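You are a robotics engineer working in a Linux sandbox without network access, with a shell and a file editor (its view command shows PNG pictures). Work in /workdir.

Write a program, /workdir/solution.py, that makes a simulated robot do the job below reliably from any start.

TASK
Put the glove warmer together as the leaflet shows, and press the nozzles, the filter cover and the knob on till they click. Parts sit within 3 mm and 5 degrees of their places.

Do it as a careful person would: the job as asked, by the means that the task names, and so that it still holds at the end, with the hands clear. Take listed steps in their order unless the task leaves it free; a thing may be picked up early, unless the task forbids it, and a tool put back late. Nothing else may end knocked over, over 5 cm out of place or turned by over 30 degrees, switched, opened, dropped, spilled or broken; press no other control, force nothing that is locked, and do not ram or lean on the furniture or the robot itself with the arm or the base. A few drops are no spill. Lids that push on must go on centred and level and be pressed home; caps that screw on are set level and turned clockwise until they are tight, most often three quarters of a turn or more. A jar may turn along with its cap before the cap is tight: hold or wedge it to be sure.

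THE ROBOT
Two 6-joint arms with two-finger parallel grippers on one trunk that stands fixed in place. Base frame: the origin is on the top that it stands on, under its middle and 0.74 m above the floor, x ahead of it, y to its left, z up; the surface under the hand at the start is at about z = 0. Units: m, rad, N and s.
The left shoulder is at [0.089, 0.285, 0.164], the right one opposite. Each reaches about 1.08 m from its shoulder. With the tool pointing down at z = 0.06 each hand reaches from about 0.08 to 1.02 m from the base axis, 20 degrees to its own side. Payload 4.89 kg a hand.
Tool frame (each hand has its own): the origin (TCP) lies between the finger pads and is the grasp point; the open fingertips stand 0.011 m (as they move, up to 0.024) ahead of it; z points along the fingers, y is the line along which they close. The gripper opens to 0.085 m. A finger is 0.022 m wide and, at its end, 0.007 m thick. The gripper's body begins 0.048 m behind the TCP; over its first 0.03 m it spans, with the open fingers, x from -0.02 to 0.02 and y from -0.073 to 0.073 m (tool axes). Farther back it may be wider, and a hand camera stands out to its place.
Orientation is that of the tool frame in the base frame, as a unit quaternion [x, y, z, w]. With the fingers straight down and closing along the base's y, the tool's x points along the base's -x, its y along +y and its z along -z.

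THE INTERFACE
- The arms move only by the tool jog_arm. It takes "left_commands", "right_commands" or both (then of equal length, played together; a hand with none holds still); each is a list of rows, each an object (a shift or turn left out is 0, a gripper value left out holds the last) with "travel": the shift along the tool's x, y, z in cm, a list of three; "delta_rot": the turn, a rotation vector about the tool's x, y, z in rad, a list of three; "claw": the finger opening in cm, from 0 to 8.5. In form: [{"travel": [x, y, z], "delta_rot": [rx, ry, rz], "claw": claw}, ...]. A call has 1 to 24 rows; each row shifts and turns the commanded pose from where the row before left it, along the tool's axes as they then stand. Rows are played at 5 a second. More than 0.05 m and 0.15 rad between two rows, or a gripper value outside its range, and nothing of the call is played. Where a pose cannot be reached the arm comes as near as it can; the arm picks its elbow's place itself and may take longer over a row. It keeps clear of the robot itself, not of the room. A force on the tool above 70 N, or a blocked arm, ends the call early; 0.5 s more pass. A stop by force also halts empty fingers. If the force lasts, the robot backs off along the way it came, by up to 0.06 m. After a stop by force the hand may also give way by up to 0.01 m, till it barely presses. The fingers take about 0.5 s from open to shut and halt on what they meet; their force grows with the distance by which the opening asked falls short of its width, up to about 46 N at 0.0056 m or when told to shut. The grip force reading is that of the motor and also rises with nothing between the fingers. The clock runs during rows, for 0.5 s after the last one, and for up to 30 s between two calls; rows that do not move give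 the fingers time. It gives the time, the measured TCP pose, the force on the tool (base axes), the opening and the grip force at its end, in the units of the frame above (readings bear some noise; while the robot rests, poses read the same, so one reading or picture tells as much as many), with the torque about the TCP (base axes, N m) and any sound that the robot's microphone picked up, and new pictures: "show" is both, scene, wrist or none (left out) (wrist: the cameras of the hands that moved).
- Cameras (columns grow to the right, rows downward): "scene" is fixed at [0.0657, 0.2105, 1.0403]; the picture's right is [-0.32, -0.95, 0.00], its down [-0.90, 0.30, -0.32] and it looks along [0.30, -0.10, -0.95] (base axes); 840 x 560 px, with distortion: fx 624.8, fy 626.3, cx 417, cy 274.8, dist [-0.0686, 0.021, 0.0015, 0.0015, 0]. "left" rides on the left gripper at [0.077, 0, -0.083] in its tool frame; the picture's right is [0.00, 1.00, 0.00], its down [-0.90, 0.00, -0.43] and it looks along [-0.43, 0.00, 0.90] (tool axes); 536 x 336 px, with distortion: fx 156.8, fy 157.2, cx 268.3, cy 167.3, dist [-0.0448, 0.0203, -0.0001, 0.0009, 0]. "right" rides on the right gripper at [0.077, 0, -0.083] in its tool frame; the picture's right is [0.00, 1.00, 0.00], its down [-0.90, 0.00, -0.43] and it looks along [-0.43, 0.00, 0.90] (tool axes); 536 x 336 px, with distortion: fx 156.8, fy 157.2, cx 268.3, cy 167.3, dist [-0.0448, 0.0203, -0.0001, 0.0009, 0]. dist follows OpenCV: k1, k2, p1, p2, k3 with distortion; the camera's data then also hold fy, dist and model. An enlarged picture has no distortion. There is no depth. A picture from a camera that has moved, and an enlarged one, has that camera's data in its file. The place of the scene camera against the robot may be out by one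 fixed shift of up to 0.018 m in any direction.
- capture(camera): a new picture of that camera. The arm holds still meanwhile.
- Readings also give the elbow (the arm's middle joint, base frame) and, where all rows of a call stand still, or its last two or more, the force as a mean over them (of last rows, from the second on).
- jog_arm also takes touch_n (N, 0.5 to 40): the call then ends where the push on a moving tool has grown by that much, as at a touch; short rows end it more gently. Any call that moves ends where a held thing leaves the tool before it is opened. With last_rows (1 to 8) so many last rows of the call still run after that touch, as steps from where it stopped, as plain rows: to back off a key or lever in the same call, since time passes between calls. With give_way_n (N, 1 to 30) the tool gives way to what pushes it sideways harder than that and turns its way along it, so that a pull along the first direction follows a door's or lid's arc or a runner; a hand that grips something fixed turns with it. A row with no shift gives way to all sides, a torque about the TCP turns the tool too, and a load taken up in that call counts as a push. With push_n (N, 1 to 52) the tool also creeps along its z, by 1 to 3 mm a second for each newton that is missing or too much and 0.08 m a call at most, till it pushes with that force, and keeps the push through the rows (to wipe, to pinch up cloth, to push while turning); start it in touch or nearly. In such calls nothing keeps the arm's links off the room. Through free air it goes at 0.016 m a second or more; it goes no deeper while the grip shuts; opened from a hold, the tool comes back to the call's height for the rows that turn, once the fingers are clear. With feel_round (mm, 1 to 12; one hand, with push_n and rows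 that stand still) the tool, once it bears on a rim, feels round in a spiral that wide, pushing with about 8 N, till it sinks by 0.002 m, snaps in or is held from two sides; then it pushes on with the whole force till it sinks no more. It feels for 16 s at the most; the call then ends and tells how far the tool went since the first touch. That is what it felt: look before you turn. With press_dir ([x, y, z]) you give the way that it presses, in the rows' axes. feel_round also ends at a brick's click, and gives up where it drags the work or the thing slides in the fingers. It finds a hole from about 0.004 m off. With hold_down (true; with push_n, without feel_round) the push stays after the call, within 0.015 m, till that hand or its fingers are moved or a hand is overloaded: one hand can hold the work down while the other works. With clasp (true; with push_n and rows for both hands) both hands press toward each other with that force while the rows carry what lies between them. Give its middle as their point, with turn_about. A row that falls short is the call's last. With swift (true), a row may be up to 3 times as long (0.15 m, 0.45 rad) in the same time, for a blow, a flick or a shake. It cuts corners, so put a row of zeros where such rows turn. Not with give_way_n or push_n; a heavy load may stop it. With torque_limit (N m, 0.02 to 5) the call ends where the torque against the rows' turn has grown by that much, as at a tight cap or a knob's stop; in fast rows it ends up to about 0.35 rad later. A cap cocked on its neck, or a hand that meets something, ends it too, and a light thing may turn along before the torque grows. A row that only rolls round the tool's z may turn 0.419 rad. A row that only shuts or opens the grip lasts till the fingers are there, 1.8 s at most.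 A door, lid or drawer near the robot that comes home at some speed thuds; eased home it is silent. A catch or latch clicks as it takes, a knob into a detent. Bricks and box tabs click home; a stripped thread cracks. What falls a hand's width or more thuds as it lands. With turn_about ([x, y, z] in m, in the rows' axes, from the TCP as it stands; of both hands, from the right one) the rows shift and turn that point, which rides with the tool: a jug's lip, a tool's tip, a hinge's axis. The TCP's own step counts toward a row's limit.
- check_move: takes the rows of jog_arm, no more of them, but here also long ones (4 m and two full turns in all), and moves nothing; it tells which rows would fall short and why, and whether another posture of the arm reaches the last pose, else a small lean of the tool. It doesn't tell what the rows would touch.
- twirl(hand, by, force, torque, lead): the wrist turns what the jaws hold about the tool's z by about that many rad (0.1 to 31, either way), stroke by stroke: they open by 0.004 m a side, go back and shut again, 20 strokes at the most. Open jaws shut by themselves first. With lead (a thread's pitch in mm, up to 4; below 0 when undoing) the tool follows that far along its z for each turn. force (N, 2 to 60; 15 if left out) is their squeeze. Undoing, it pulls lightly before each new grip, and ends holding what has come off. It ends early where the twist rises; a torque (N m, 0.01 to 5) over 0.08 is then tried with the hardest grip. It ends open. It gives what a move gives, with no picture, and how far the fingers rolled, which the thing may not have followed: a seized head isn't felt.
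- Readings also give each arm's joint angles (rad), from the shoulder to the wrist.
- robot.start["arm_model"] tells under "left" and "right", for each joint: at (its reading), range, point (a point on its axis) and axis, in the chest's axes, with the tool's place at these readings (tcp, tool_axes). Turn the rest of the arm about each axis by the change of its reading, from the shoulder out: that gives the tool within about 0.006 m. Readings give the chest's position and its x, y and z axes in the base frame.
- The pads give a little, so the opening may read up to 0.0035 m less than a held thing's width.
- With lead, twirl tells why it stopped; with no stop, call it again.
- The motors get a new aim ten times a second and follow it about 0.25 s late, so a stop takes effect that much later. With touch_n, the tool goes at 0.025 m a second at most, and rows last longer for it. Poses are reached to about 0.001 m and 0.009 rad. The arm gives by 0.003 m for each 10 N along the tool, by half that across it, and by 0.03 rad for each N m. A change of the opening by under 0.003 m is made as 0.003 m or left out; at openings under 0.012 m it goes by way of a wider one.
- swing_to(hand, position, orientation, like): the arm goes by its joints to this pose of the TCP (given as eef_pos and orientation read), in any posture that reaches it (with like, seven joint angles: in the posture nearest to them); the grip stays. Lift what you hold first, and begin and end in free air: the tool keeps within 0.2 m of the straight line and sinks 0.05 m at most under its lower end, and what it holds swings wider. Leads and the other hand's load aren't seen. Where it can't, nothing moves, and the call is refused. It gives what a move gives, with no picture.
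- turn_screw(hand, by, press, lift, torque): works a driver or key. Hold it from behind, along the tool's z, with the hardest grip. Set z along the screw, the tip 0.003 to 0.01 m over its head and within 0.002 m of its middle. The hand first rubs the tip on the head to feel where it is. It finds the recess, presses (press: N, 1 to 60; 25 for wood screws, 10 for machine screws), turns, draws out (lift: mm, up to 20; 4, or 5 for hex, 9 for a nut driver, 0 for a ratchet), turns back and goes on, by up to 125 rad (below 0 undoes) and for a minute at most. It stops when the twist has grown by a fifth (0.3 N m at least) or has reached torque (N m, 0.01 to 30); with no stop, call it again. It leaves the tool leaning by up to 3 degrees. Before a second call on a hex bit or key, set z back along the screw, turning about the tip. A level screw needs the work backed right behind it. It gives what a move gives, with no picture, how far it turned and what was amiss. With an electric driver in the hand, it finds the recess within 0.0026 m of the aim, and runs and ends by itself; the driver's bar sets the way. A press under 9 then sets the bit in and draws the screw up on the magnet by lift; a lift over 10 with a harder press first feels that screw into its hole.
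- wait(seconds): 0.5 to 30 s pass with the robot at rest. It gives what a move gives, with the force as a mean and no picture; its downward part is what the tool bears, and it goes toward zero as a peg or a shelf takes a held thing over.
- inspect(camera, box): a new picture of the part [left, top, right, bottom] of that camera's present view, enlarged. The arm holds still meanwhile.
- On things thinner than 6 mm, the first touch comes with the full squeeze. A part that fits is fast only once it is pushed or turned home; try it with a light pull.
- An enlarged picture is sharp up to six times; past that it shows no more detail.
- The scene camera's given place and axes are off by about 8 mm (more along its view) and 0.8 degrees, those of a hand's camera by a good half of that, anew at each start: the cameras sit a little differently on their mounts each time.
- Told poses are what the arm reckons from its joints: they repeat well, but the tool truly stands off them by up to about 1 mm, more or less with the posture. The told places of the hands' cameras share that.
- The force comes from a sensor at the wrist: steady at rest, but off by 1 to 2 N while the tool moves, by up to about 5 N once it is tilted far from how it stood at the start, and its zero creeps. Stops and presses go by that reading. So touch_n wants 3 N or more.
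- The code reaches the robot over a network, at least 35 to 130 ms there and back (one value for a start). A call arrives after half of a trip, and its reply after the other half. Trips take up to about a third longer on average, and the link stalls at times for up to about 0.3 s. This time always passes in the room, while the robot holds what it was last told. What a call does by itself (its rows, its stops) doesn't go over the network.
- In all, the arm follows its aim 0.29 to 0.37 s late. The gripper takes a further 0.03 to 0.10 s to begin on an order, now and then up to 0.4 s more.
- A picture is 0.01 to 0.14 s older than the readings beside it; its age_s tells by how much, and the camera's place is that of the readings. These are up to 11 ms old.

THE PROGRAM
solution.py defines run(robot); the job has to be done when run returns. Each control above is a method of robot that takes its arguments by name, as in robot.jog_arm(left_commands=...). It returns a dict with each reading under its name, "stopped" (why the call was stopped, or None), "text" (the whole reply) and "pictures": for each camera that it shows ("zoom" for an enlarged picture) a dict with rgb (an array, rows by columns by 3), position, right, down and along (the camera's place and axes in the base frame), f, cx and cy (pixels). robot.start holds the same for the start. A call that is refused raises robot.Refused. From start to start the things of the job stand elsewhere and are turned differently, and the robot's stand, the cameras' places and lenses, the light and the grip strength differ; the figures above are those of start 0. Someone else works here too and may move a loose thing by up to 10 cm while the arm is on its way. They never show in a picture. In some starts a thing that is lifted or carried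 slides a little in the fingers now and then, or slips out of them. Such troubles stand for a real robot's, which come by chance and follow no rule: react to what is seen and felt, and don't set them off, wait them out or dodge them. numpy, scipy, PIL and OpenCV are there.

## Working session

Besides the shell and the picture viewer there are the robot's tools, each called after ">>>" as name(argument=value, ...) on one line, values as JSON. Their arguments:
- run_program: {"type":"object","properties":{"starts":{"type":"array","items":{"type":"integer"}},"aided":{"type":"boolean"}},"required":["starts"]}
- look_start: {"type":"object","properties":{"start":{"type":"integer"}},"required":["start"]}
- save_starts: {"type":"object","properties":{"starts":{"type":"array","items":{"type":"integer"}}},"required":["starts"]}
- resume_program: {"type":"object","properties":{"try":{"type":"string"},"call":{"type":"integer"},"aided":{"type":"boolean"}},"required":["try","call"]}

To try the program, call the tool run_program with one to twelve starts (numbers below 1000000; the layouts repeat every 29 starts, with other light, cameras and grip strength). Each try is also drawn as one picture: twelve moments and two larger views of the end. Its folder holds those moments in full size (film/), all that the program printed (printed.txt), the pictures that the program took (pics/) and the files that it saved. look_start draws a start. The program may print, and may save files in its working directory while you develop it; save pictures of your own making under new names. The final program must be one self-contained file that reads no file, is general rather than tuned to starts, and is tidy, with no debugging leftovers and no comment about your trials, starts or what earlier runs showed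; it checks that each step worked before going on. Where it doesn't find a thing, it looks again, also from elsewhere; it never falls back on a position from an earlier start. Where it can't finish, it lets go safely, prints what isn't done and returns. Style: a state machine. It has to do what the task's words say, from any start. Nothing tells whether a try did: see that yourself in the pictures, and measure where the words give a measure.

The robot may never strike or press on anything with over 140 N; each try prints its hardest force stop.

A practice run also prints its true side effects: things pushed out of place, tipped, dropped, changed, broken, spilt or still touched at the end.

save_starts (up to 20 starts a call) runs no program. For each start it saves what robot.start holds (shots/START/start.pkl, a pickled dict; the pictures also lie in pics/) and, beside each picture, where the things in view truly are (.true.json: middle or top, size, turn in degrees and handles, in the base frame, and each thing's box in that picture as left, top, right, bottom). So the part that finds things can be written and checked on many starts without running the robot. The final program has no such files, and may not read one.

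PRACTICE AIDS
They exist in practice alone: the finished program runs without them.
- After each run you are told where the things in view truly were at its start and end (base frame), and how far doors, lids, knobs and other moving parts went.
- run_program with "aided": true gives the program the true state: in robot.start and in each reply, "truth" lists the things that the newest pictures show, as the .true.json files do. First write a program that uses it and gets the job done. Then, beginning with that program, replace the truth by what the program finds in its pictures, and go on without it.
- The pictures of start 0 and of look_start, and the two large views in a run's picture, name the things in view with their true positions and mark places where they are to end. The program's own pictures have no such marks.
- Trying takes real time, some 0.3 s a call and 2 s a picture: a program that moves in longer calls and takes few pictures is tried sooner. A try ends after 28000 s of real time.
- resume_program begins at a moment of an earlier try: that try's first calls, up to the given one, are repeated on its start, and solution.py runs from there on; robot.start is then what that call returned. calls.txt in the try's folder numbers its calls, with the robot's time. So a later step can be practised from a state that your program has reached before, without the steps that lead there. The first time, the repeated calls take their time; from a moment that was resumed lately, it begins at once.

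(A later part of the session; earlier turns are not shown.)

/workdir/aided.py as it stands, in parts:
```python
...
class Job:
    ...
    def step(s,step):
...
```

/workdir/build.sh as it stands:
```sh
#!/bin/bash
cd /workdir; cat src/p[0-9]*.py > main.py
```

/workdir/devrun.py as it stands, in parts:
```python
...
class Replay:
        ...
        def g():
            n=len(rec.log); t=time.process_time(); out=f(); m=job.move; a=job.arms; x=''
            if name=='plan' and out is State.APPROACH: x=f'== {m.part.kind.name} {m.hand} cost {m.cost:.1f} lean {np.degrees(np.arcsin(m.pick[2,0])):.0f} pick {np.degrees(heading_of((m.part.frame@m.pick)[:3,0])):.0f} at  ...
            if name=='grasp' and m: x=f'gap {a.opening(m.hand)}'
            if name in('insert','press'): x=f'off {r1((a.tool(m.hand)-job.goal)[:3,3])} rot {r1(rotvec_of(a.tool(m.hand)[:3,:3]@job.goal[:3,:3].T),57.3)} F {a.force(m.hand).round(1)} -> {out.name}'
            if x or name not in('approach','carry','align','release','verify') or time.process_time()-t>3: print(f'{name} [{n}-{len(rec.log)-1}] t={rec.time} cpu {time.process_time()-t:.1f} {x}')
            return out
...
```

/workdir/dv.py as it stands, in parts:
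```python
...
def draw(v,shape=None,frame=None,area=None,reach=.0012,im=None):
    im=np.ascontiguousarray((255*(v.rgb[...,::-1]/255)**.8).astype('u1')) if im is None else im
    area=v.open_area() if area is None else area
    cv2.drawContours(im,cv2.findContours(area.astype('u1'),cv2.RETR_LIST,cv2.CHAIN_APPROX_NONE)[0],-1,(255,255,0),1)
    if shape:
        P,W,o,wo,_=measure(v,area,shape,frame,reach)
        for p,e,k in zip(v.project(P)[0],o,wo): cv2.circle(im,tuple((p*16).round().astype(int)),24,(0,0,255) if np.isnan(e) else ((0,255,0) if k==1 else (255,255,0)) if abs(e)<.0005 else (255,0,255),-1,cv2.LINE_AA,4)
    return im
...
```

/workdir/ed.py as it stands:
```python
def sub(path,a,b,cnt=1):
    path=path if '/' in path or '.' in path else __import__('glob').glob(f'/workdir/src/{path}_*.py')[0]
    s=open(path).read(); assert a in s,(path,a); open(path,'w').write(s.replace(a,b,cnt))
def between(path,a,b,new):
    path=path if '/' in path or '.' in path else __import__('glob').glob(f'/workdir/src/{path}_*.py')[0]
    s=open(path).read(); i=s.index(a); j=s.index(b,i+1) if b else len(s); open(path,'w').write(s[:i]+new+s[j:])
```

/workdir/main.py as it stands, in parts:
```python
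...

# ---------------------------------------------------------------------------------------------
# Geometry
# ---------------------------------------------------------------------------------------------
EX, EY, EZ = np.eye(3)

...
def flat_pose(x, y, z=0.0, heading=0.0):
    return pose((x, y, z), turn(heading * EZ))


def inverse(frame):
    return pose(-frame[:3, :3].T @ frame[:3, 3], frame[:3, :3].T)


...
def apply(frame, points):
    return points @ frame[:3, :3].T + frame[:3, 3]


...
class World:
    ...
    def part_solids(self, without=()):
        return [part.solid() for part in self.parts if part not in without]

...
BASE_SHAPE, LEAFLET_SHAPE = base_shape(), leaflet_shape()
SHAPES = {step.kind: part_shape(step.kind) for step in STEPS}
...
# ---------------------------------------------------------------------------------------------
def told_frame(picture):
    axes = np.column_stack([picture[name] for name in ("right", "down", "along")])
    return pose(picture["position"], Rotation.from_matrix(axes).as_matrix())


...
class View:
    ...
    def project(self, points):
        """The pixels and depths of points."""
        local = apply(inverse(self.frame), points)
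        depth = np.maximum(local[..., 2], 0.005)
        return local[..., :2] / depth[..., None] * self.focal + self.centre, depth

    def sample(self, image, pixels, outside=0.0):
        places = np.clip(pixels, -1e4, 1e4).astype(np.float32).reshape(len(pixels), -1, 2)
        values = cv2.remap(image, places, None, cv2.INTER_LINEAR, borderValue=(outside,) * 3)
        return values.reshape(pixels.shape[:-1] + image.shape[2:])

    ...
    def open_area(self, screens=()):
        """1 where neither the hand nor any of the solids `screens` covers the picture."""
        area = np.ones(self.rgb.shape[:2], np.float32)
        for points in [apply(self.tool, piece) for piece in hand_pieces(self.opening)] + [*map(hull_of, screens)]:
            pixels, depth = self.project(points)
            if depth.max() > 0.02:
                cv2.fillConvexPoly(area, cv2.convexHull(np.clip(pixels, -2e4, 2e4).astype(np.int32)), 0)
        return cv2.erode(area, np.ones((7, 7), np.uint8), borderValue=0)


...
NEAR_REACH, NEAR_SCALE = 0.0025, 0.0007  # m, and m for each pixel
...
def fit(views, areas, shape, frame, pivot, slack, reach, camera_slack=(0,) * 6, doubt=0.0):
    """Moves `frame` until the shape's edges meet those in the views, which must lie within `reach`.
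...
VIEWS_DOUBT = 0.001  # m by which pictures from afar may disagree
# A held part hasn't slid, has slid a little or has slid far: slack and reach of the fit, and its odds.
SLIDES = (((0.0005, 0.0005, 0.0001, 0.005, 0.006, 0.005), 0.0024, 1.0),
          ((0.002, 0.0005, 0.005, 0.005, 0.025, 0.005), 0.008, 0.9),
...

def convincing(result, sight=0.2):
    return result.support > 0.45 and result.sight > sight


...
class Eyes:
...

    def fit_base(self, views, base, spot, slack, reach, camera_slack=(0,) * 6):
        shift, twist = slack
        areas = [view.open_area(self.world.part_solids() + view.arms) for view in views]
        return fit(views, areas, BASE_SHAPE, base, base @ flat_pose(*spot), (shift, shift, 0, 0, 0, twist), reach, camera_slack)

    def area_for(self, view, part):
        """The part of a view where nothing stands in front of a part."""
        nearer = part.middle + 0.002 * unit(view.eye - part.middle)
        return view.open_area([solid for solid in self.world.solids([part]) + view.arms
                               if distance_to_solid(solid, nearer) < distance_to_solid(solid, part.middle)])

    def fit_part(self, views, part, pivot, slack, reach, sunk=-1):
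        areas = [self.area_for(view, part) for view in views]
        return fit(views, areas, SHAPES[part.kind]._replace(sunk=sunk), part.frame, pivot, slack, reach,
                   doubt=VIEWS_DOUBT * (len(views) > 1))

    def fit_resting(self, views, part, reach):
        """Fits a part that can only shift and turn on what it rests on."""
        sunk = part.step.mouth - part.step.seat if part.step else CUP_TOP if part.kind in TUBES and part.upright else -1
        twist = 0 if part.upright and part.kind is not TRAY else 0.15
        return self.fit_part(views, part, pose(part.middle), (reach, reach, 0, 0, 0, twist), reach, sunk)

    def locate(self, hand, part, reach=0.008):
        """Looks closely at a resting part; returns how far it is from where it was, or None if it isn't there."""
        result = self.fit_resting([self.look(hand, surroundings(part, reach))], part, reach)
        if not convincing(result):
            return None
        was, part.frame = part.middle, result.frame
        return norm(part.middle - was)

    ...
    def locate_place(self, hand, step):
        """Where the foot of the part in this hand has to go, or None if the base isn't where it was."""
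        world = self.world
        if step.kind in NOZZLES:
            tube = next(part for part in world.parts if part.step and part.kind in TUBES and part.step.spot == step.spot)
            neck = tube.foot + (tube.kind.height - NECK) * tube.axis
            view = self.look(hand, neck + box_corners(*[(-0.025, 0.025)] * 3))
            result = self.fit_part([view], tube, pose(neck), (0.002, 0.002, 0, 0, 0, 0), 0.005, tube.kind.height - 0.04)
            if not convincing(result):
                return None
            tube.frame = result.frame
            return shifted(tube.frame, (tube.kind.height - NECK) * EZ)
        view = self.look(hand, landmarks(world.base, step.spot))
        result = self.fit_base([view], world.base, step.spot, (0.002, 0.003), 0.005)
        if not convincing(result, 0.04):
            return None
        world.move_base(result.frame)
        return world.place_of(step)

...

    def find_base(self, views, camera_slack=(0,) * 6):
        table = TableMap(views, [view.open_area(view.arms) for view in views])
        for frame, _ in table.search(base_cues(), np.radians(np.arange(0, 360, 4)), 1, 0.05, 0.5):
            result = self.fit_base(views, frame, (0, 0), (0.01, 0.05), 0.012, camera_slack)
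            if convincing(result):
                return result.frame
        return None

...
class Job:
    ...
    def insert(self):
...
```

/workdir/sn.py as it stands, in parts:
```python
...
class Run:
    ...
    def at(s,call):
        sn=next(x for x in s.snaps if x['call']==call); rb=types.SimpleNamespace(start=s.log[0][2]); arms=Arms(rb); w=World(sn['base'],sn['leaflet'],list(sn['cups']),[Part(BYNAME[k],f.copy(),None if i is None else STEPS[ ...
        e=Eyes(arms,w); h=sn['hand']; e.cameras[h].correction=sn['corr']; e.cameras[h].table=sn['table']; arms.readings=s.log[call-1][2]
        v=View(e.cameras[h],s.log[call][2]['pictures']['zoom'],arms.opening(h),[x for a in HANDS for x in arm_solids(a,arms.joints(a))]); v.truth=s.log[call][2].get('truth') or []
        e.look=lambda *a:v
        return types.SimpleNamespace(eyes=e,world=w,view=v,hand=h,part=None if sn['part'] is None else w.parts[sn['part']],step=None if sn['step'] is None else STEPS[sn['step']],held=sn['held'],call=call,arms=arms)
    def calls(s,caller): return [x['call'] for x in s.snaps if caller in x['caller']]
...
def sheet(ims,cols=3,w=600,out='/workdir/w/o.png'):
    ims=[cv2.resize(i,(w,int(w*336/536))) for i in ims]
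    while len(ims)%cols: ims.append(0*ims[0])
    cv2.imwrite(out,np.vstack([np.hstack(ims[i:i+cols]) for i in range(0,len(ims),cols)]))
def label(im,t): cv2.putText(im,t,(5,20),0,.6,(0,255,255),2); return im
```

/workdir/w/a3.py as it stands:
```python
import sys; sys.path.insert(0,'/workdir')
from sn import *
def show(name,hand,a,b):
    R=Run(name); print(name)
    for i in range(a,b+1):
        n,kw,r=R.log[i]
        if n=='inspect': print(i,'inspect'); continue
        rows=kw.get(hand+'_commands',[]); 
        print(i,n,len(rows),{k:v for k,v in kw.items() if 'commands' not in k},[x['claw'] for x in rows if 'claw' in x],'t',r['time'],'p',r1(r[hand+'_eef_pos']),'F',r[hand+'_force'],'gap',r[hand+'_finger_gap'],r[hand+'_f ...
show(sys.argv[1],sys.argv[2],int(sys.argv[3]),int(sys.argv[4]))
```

```bash
cd /workdir; sed -i "s/r\['stopped'\] or ''/'T',r[hand+'_torque'],(r['stopped'] or '')[:18],r.get('heard') or ''/" w/a3.py; python3 w/a3.py 022_start34 left 482 492 | cut -c1-250; python3 w/a3.py 022_start51 right 136 154 | cut -c1-250;  cat > w/a11.py <<'E'
import sys; sys.path.insert(0,'/workdir')
from sn import *
ims=[]
def neck(name,c):
    x=Run(name).at(c); tube=next(p for p in x.world.parts if p.step and p.kind in TUBES and p.step.spot==x.step.spot)
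    ims.append(label(draw(x.view,SHAPES[tube.kind]._replace(sunk=tube.kind.height-.04),tube.frame,x.eyes.area_for(x.view,tube),.0024),f'{name} {c}'))
neck('022_start34',479); neck('020_start39',409); neck('022_start51',404)
x=Run('022_start37').at(397); ims.append(label(draw(x.view,None,None,x.eyes.area_for(x.view,x.part)),'37 397'))
for c in (307,309):
    x=Run('022_start34').at(c); ims.append(label(draw(x.view,BASE_SHAPE,x.world.base,x.view.open_area(x.world.part_solids()+x.view.arms)),f'34 {c}'))
sheet(ims,2,750)
E
python3 w/a11.py
```

```text
022_start34
482 jog_arm 2 {} [] t 680.8 p 323.7 38.9 204.4 F [0.6, 1.0, 1.6] gap 0.0381 41.0 T [-0.13, 0.02, 0.04]   
483 jog_arm 6 {'touch_n': 7} [] t 682.8 p 323.2 38.5 188.8 F [0.3, -0.2, 0.7] gap 0.0381 40.5 T [0.05, 0.0, 0.01]   
484 jog_arm 3 {} [] t 684.1 p 323.9 38.9 188.6 F [0.1, 0.1, 0.5] gap 0.0381 40.8 T [0.02, -0.01, 0.02]   
485 jog_arm 3 {} [] t 685.4 p 323.8 38.7 188.5 F [1.1, 0.6, 0.3] gap 0.0381 40.7 T [-0.06, 0.13, 0.05]   
486 jog_arm 3 {} [] t 686.7 p 323.9 38.8 188.5 F [0.5, 1.4, 0.3] gap 0.0381 40.4 T [-0.18, 0.03, 0.06]   
487 jog_arm 13 {'touch_n': 4} [] t 688.3 p 323.7 38.6 184.4 F [0.5, 0.9, 1.4] gap 0.0381 40.5 T [-0.1, 0.06, 0.06] stopped in row 5 (  
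488 jog_arm 10 {'touch_n': 7} [] t 689.5 p 323.7 38.8 184.3 F [0.4, 0.6, 1.5] gap 0.0381 40.8 T [-0.06, 0.02, 0.04] stopped in row 3 (  
489 jog_arm 10 {'touch_n': 14} [] t 691.2 p 323.9 38.8 182.9 F [-0.1, 1.0, 0.4] gap 0.0381 40.9 T [-0.12, -0.04, 0.04] stopped in row 6 (  
490 wait 0 {'seconds': 0.5} [] t 692.3 p 323.7 38.8 183.0 F [-0.1, 0.9, 0.5] gap 0.0381 40.7 T [-0.12, -0.04, 0.03]   
491 jog_arm 5 {} [] t 694.1 p 323.0 39.4 243.4 F [0.3, 1.2, 0.3] gap 0.0381 40.6 T [-0.14, 0.0, 0.04]   
492 jog_arm 3 {} [] t 695.5 p 344.1 17.2 214.2 F [0.6, 1.3, 0.5] gap 0.0381 40.0 T [-0.18, 0.04, 0.06]   
022_start51
136 jog_arm 1 {} [] t 233.1 p 197.9 41.7 116.4 F [0.5, 0.7, 0.0] gap 0.0316 46.5 T [-0.12, 0.1, 0.0]   
137 jog_arm 6 {'touch_n': 7} [] t 235.2 p 197.0 42.2 99.8 F [0.2, 0.3, 0.4] gap 0.0316 46.0 T [-0.03, 0.05, 0.01]   
138 jog_arm 11 {'touch_n': 4} [] t 237.1 p 196.8 41.7 92.4 F [0.6, -0.2, 0.4] gap 0.0316 46.5 T [-0.03, 0.1, 0.0] stopped in row 7 (  
139 jog_arm 7 {'touch_n': 7} [] t 238.4 p 197.2 41.1 91.7 F [0.3, -0.5, -0.1] gap 0.0316 46.5 T [-0.08, 0.08, 0.0] stopped in row 3 (  
140 jog_arm 7 {'touch_n': 14} [] t 239.9 p 197.3 41.6 92.0 F [0.1, 0.3, 0.1] gap 0.0316 46.7 T [-0.06, 0.03, -0.02] stopped in row 4 (  
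141 wait 0 {'seconds': 0.5} [] t 241.0 p 197.2 41.4 92.0 F [0.0, 0.4, -0.2] gap 0.0316 46.3 T [-0.06, 0.03, -0.02]   
142 jog_arm 5 {} [] t 242.8 p 197.3 41.5 152.4 F [-0.2, 0.3, 0.0] gap 0.0316 46.6 T [-0.06, -0.02, -0.01]   
143 jog_arm 2 {} [] t 244.1 p 200.2 66.6 126.0 F [0.3, 0.1, 0.0] gap 0.0316 45.8 T [-0.02, 0.05, -0.01]   
144 wait 0 {'seconds': 0.5} [] t 245.2 p 200.3 66.6 126.0 F [0.5, 0.0, 0.1] gap 0.0316 46.0 T [0.0, 0.07, 0.0]   
145 wait 0 {'seconds': 0.5} [] t 246.4 p 200.3 66.6 126.0 F [0.2, 0.4, 0.7] gap 0.0316 46.7 T [-0.07, 0.02, 0.0]   
146 inspect
147 wait 0 {'seconds': 0.5} [] t 247.7 p 200.3 66.6 126.0 F [0.4, 0.4, 0.0] gap 0.0316 46.1 T [-0.06, 0.06, 0.0]   
148 inspect
149 jog_arm 1 {} [] t 249.0 p 197.0 42.2 116.3 F [0.9, 0.5, 0.6] gap 0.0316 46.3 T [-0.09, 0.18, 0.0]   
150 jog_arm 6 {'touch_n': 7} [] t 251.0 p 196.6 41.2 99.9 F [-0.2, 0.1, 0.7] gap 0.0316 46.4 T [-0.02, 0.01, 0.01]   
151 jog_arm 3 {} [] t 252.4 p 197.7 42.1 99.6 F [-0.7, 0.1, 0.2] gap 0.0316 46.3 T [-0.01, -0.06, -0.01]   
152 jog_arm 11 {'touch_n': 4} [] t 254.4 p 197.2 41.7 92.6 F [0.2, 0.5, 0.4] gap 0.0316 46.7 T [-0.08, 0.07, 0.0] stopped in row 7 (  
153 jog_arm 7 {'touch_n': 7} [] t 256.4 p 197.1 41.4 86.5 F [-0.7, -0.8, 2.1] gap 0.0316 46.0 T [0.04, 0.0, -0.01] stopped in row 7 (  
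154 wait 0 {'seconds': 0.5} [] t 257.6 p 197.1 41.3 86.6 F [-0.4, -0.3, 1.7] gap 0.0316 46.7 T [-0.01, 0.03, 0.0]   
```

View /workdir/w/o.png

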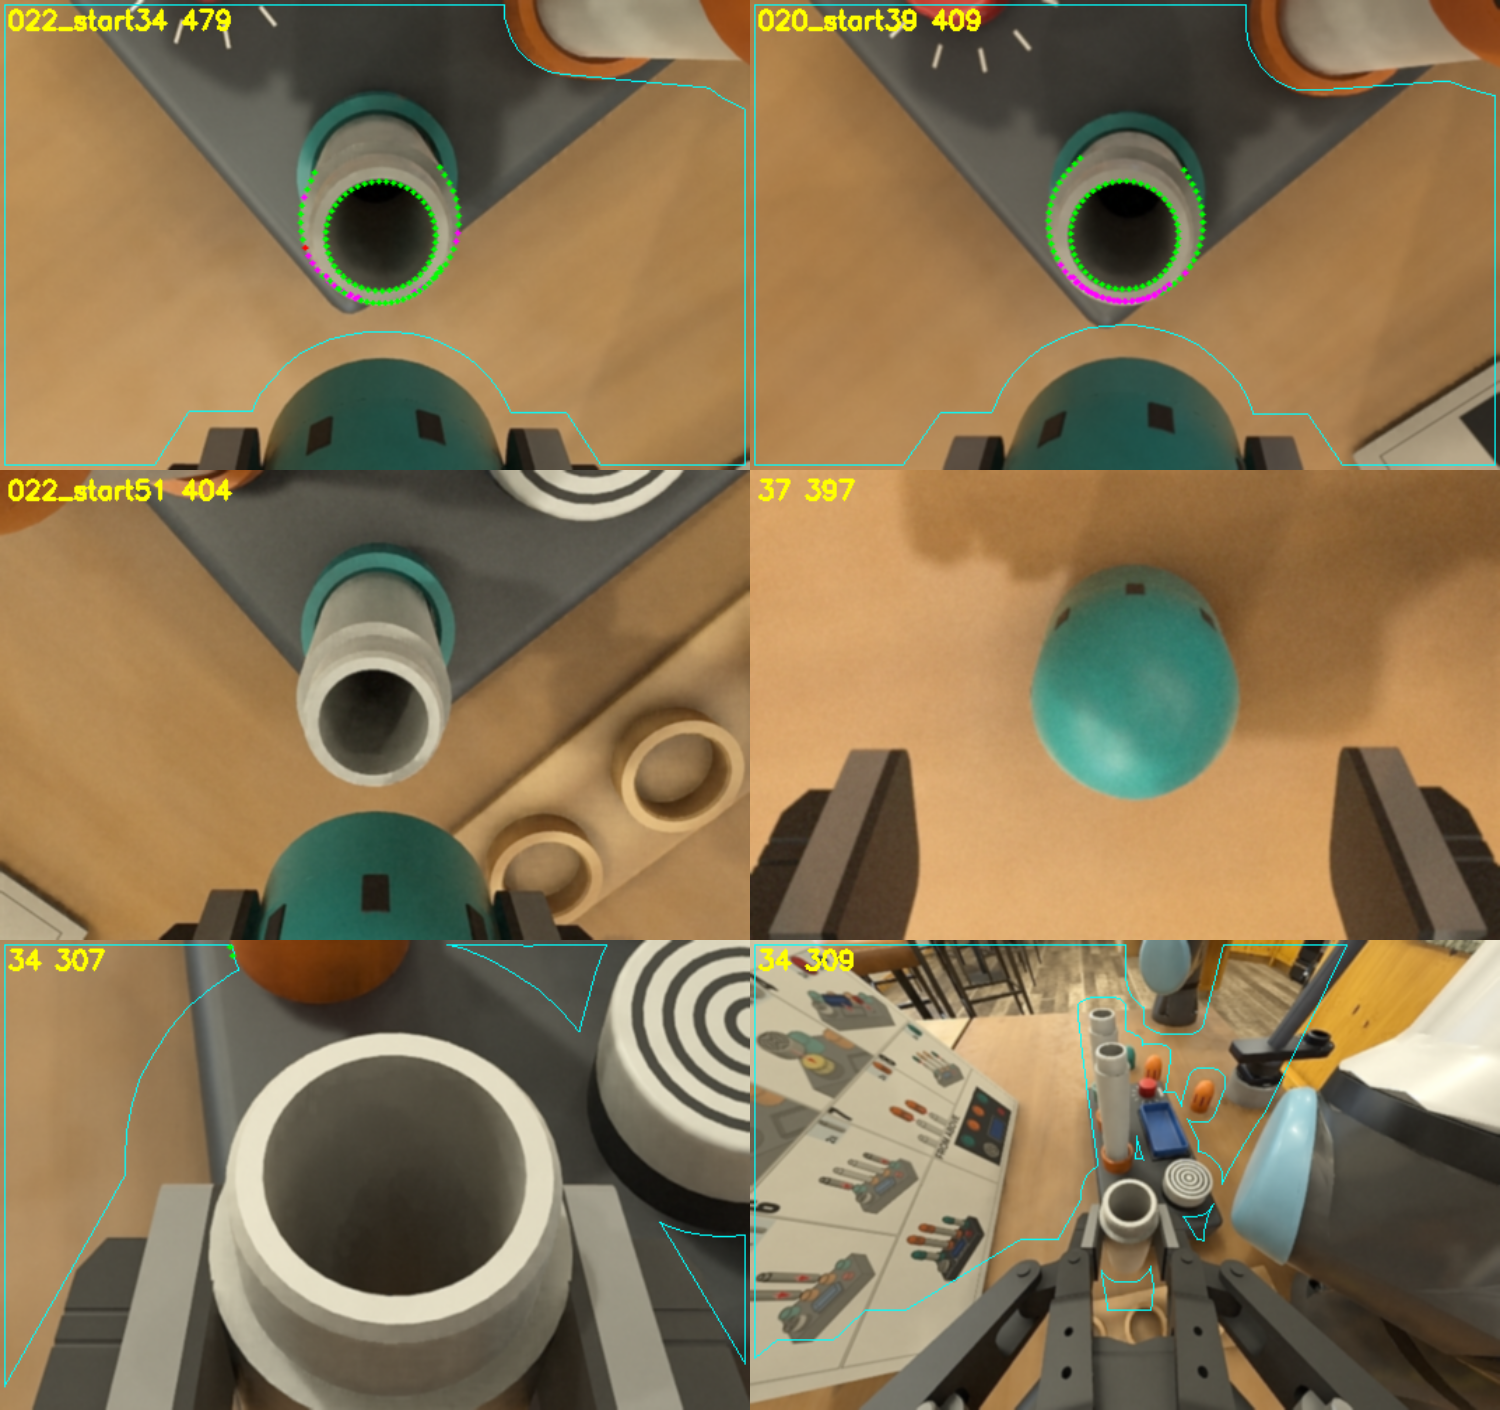

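```bash
cd /workdir; cat > w/e2.py <<'E'
import sys; sys.path.insert(0,'/workdir')
from ed import *
# near plane
between('p4','''            pixels, depth = self.project(points)
            if depth.max() > 0.02:''','''        return cv2.erode(''','''            local = apply(inverse(self.frame), points)
            ahead, behind = local[local[:, 2] > LENS_GAP, None], local[local[:, 2] <= LENS_GAP]
            if len(ahead):
                cut = ahead + (behind - ahead) * (ahead[..., 2:] - LENS_GAP) / (ahead - behind)[..., 2:]
                local = np.vstack([ahead[:, 0], cut.reshape(-1, 3)])
                pixels = local[:, :2] / local[:, 2:] * self.focal + self.centre
                cv2.fillConvexPoly(area, cv2.convexHull(pixels.astype(np.int32)), 0)
''')
sub('p4','''def told_frame(picture):''','''LENS_GAP = 0.03  # nothing comes nearer to a camera


def told_frame(picture):''')
# fine or coarse
sub('p4','''

# ---------------------------------------------------------------------------------------------
# Searching the table''','''

def refit(view, area, shape, frame, pivot, slack, reach):
    """Fits a shape that is either just where it was thought to be or somewhere within `reach`."""
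    return max((fit([view], [area], shape, frame, pivot, slack, r) for r in sorted({0.95 * NEAR_REACH, reach})),
               key=lambda result: result.support)


# ---------------------------------------------------------------------------------------------
# Searching the table''')
between('p5','''    def fit_base(''','''    def area_for(''','''    def fit_base(self, views, base, spot, slack, reach, camera_slack=None):
        areas = [view.open_area(self.world.part_solids() + view.arms) for view in views]
        problem = BASE_SHAPE, base, base @ flat_pose(*spot), (slack[0], slack[0], 0, 0, 0, slack[1]), reach
        if len(views) == 1 and not camera_slack:
            return refit(*views, *areas, *problem)
        return fit(views, areas, *problem, camera_slack or (0,) * 6)

''')
between('p5','''        return fit(views, areas, SHAPES[part.kind]''','''    def fit_resting(''','''        problem = SHAPES[part.kind]._replace(sunk=sunk), part.frame, pivot, slack, reach
        return refit(*views, *areas, *problem) if len(views) == 1 else fit(views, areas, *problem, doubt=VIEWS_DOUBT)

''')
sub('p5','def find_base(self, views, camera_slack=(0,) * 6):','def find_base(self, views, camera_slack=None):')
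sub('p5','''def convincing(result, sight=0.2):
    return result.support > 0.45 and result.sight > sight''','''def convincing(result, sight=0.2, support=0.45):
    return result.support > support and result.sight > sight''')
sub('p5','''            if not convincing(result):
                return None
            tube.frame''','''            if not convincing(result, support=0.7):
                return None
            tube.frame''')
sub('p5','convincing(result, 0.04)','convincing(result, 0.04, 0.55)')
sub('p5','0.005), 0.0024, 1.0)','0.005), 0.95 * NEAR_REACH, 1.0)')
E
python3 w/e2.py && ./build.sh && cat > w/a12.py <<'E'
import sys; sys.path.insert(0,'/workdir')
from sn import *
from multiprocessing import Pool
def one(name):
    R=Run(name); out=[]
    for c in R.calls('locate_place')+R.calls('locate'):
        x=R.at(c); res=[]
        for fn in ('fit_part','fit_base'):
            def f(*a,g=getattr(x.eyes,fn)): r=g(*a); res.append(r); return r
            setattr(x.eyes,fn,f)
        if c in R.calls('locate_place'):
            r=x.eyes.locate_place(x.hand,x.step); what='place '+x.step.kind.name
        else:
            x.eyes.locate(x.hand,x.part); what='locate '+x.part.kind.name
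        out.append((what,res[0].support,res[0].sight,name,c))
    return out
if __name__=='__main__':
    names=[d.split('/')[-1] for g in sys.argv[1:] for d in sorted(glob.glob(f'/workdir/runs/{g}*'))]
    with Pool(2) as P: res=sum(P.map(one,names),[])
    for w in sorted({r[0] for r in res}):
        L=sorted([r for r in res if r[0]==w],key=lambda r:r[1]); print(w,len(L),'median %.2f'%L[len(L)//2][1],' '.join(f'{s:.2f}/{g:.2f}({n[1:3]}_{n[9:]} {c})' for _,s,g,n,c in L[:7]))
E
python3 w/a12.py 020 022
```

```text
locate air filter 46 median 1.00 0.88/1.00(20_32 113) 0.88/1.00(22_47 83) 0.88/1.00(20_37 77) 0.90/1.00(20_42 126) 0.90/1.00(20_42 129) 0.91/1.00(22_42 84) 0.94/1.00(22_42 62)
locate drip tray 49 median 0.99 0.81/1.00(20_37 214) 0.81/1.00(20_37 220) 0.89/1.00(20_31 199) 0.89/1.00(20_31 201) 0.90/1.00(20_34 153) 0.90/1.00(22_47 175) 0.92/1.00(20_32 209)
locate filter cover 41 median 1.00 0.93/1.00(20_36 86) 0.96/1.00(20_32 119) 0.96/1.00(20_37 84) 0.97/1.00(20_34 86) 0.97/1.00(22_34 92) 0.97/1.00(22_47 90) 0.98/1.00(22_44 95)
locate long tube 80 median 0.95 0.70/1.00(22_45 213) 0.72/1.00(20_41 178) 0.78/1.00(20_39 182) 0.82/1.00(22_42 242) 0.84/1.00(20_42 274) 0.84/1.00(20_36 245) 0.85/1.00(20_31 227)
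locate orange nozzle 76 median 0.98 0.86/1.00(22_37 358) 0.87/1.00(22_52 354) 0.88/1.00(20_32 355) 0.89/1.00(20_32 349) 0.89/1.00(22_52 325) 0.91/1.00(20_36 372) 0.92/1.00(22_37 391)
locate short tube 80 median 0.97 0.71/1.00(20_36 298) 0.75/1.00(22_43 307) 0.82/1.00(20_42 326) 0.84/1.00(22_42 304) 0.89/1.00(22_34 276) 0.93/1.00(22_34 330) 0.93/1.00(22_42 278)
locate teal nozzle 75 median 0.88 0.18/1.00(22_34 527) 0.23/1.00(22_34 530) 0.32/1.00(22_34 547) 0.71/1.00(20_31 402) 0.73/1.00(22_47 398) 0.74/1.00(20_36 414) 0.74/1.00(20_39 401)
locate timer knob 46 median 0.97 0.81/1.00(22_52 124) 0.85/1.00(20_32 151) 0.85/1.00(22_43 127) 0.87/1.00(20_37 116) 0.88/1.00(20_31 146) 0.89/1.00(22_44 128) 0.89/1.00(20_36 120)
place air filter 20 median 0.93 0.86/0.33(22_42 70) 0.86/0.32(22_47 69) 0.88/0.46(20_36 67) 0.90/0.42(20_32 101) 0.90/0.48(20_30 68) 0.90/0.42(22_51 71) 0.90/0.46(20_37 66)
place drip tray 24 median 0.82 0.79/0.42(20_32 198) 0.80/0.43(20_36 183) 0.80/0.42(20_42 213) 0.81/0.42(20_37 159) 0.81/0.42(22_52 186) 0.81/0.42(20_37 195) 0.81/0.42(20_41 161)
place filter cover 20 median 0.94 0.87/0.42(20_32 127) 0.89/0.37(22_47 99) 0.90/0.42(20_36 95) 0.90/0.42(20_37 92) 0.93/0.35(22_51 102) 0.93/0.52(20_40 93) 0.93/0.48(20_30 113)
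place long tube 40 median 0.98 0.91/0.35(20_32 225) 0.93/0.33(22_37 246) 0.94/0.36(22_37 215) 0.94/0.39(20_36 208) 0.94/0.34(20_37 281) 0.95/0.29(20_32 250) 0.95/0.32(22_47 217)
place orange nozzle 38 median 0.98 0.89/0.94(20_32 363) 0.91/1.00(20_36 352) 0.92/1.00(22_43 356) 0.92/1.00(20_40 343) 0.94/1.00(22_51 368) 0.94/0.97(22_52 333) 0.94/1.00(20_40 306)
place short tube 43 median 0.99 0.00/0.01(22_34 307) 0.00/0.01(22_34 315) 0.91/0.26(22_50 254) 0.92/0.25(20_41 237) 0.93/0.28(22_42 256) 0.95/0.27(20_30 295) 0.95/0.30(22_52 305)
place teal nozzle 41 median 0.99 0.16/1.00(22_34 495) 0.18/1.00(22_34 511) 0.21/1.00(22_34 503) 0.85/1.00(20_39 409) 0.89/1.00(22_43 434) 0.91/1.00(22_50 427) 0.92/1.00(22_34 479)
place timer knob 21 median 0.99 0.98/0.40(20_32 160) 0.99/0.41(22_44 139) 0.99/0.35(22_52 152) 0.99/0.42(20_40 126) 0.99/0.45(20_31 156) 0.99/0.45(20_30 146) 0.99/0.46(20_34 127)
```

```bash
cd /workdir && ls && wc -l src/*.py main.py && cat build.sh && cat solution.py && cat devrun.py
```

```text
__pycache__
aided.py
an1.py
an10.py
an11.py
an12.py
an13.py
an2.py
an3.py
an4.py
an5.py
an6.py
an7.py
an8.py
an9.py
ba.py
build.sh
col1.py
dev.py
devrun.py
dv.py
ed.py
kin.py
main.py
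mont.py
mv.py
pics
pr.sh
r1.py
runs
shots
sn.py
solution.py
src
start0
sv.py
t1.py
t2.py
t3.py
t4.py
t5.py
t6.py
th.py
tr.py
tr2.py
vd.py
w
   250 src/p1_model.py
   253 src/p2_plan.py
    88 src/p3_motion.py
   388 src/p4_vision.py
   171 src/p5_eyes.py
   160 src/p6_choose.py
   442 src/p7_job.py
  1752 main.py
  3504 total
#!/bin/bash
cd /workdir; cat src/p[0-9]*.py > main.py
import sys
sys.path.insert(0,'/workdir')
from devrun import run
"""Development harness: logs states, fits and (if aided) errors against the truth; records replies for replay."""
import re,pickle,time,traceback,sys,importlib
import numpy as np
import main as M
from main import *
KINDS={('air filter',28):FILTER,('filter cover',20):COVER,('timer knob',20):KNOB,('drip tray',20):TRAY,('long tube',154):LONG_TUBE,('short tube',99):SHORT_TUBE,('nozzle',60):ORANGE_NOZZLE,('nozzle',48):TEAL_NOZZLE}
def r1(v,k=1000): return ' '.join(f'{x*k:.1f}' for x in np.ravel(v))
class Rec:
    def __init__(s,robot): s.r=robot; s.start=robot.start; s.Refused=robot.Refused; s.log=[('start',{},dict(robot.start))]; s.truth=robot.start.get('truth') or []; s.time=0; s.snaps=[]
    def __getattr__(s,name):
        def call(**kw):
            r=getattr(s.r,name)(**kw); s.log.append((name,kw,dict(r)))
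            if r.get('pictures') and r.get('truth') is not None: s.truth=r['truth']
            s.time=r.get('time',s.time)
            if r.get('heard') or r.get('stopped') and 'as much as was asked' not in r['stopped']: print('   >>',len(s.log)-1,s.time,r.get('stopped'),r.get('heard'))
            return r
        return call
class End(BaseException): pass
class Replay:
    class Refused(Exception): pass
    def __init__(s,log): s.log=log; s.start=log[0][2]; s.i=0
    def __getattr__(s,name):
        def call(**kw):
            s.i+=1
            if s.i>=len(s.log) or s.log[s.i][0]!=name: raise End(f'replay ends at {s.i}')
            return s.log[s.i][2]
        return call
def instrument(job,rec,keep=None):
    e=job.eyes; fp,fb,lk=e.fit_part,e.fit_base,e.look
    def look(*a):
        v=lk(*a); v.truth=rec.truth; v.call=len(rec.log)-1; w=job.world; m=job.move
        rec.snaps.append(dict(call=v.call,hand=a[0],caller=[f.name for f in traceback.extract_stack()[-4:-1]],corr=v.camera.correction,table=v.camera.table,base=w.base,leaflet=w.leaflet,cups=list(w.cups),
            parts=[(p.kind.name,p.frame,STEPS.index(p.step) if p.step else None,p.clicked) for p in w.parts],part=w.parts.index(m.part) if m and m.part in w.parts else None,step=STEPS.index(m.step) if m and m.step else None,held=job.held))
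        return v
    def fit_part(views,part,pivot,slack,reach,sunk=-1):
        f=fp(views,part,pivot,slack,reach,sunk); p=Part(part.kind,f.frame); v=views[-1]
        T=[t for u in views for t in u.truth if t['name'] in part.kind.name]; t=min(T,key=lambda t:norm(t['centre']-p.middle)) if T else None
        if keep is not None: keep.append((v.call,views,SHAPES[part.kind]._replace(sunk=sunk),part.frame,f))
        if len(views)==1 or .35<f.support<.6: print(f'    #{v.call} {part.kind.name} sup {f.support:.2f} sight {f.sight:.2f} moved {r1(pivot[:3,:3].T@(p.middle-part.middle))} tilt {np.degrees(np.arccos(min(1,p.axis[2]))):.1f}'+(f' | err {r1(p.middle-t["centre"])} tilt {t["tilt"]}' if t else ''))
        return f
    def fit_base(views,base,spot,*a):
        f=fb(views,base,spot,*a); v=views[-1]; T=[t for t in v.truth if t['name']=='warmer base']; s=vec(*spot,0)
        if keep is not None: keep.append((v.call,views,BASE_SHAPE,base,f))
        print(f'    #{v.call} base({len(views)}) sup {f.support:.2f} sight {f.sight:.2f} moved {r1((apply(f.frame,s)-apply(base,s))[:2])} yaw {np.degrees(heading_of(f.frame[:3,0])):.2f}'+(f' | err {r1(f.frame[:2,3]-T[0]["centre"][:2])} yaw {T[0]["yaw"]}' if T else '')+(f' cam {r1(v.camera.correction[:3,3])} {r1(rotvec_of(v.camera.correction[:3,:3]),57.3)}' if len(views)>1 else ''))
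        return f
    e.look,e.fit_part,e.fit_base=look,fit_part,fit_base
    def wrap(name):
        f=getattr(job,name)
        def g():
            n=len(rec.log); t=time.process_time(); out=f(); m=job.move; a=job.arms; x=''
            if name=='plan' and out is State.APPROACH: x=f'== {m.part.kind.name} {m.hand} cost {m.cost:.1f} lean {np.degrees(np.arcsin(m.pick[2,0])):.0f} pick {np.degrees(heading_of((m.part.frame@m.pick)[:3,0])):.0f} at {m.part.foot.round(3)} {"" if m.step else "ASIDE"}'
            if name=='grasp' and m: x=f'gap {a.opening(m.hand)}'
            if name in('insert','press'): x=f'off {r1((a.tool(m.hand)-job.goal)[:3,3])} rot {r1(rotvec_of(a.tool(m.hand)[:3,:3]@job.goal[:3,:3].T),57.3)} F {a.force(m.hand).round(1)} -> {out.name}'
            if x or name not in('approach','carry','align','release','verify') or time.process_time()-t>3: print(f'{name} [{n}-{len(rec.log)-1}] t={rec.time} cpu {time.process_time()-t:.1f} {x}')
            return out
        setattr(job,name,g)
    for s in State:
        if hasattr(job,s.name.lower()): wrap(s.name.lower())
    pd=job.press_down
    def press_down(hand,*a):
        n=len(rec.log); out=pd(hand,*a); R=[r for _,_,r in rec.log[n-2:] if hand+'_eef_pos' in r]; p0=np.array(R[0][hand+'_eef_pos'])
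        k=max(range(len(R)),key=lambda i:R[i][hand+'_force'][2]); print('    peak',R[k][hand+'_force'],'at',r1(R[k][hand+'_eef_pos']-p0),'end',r1(R[-1][hand+'_eef_pos']-p0),len(R),out); return out
    job.press_down=press_down
def run(robot):
    rec=Rec(robot); job=Job(rec); instrument(job,rec)
    import contextlib
    with open('log.txt','w') as f, contextlib.redirect_stdout(f):
        try: job.run()
        except Exception: print(traceback.format_exc()[-1500:])
    pickle.dump(rec.log,open('log.pkl','wb')); pickle.dump(rec.snaps,open('snaps.pkl','wb'))
    print(''.join([l for l in open('log.txt') if re.match(r'[a-z_]+: |Not done|The glove|\w*Error',l)][-6:])[-500:])
def replay(run,keep=None):
    import glob
    rec=Rec(Replay(pickle.load(open(glob.glob(f'/workdir/runs/{run}*/log.pkl')[0],'rb')))); job=Job(rec); instrument(job,rec,keep)
    try: job.run()
    except End as e: print(e)
    return job,rec
```

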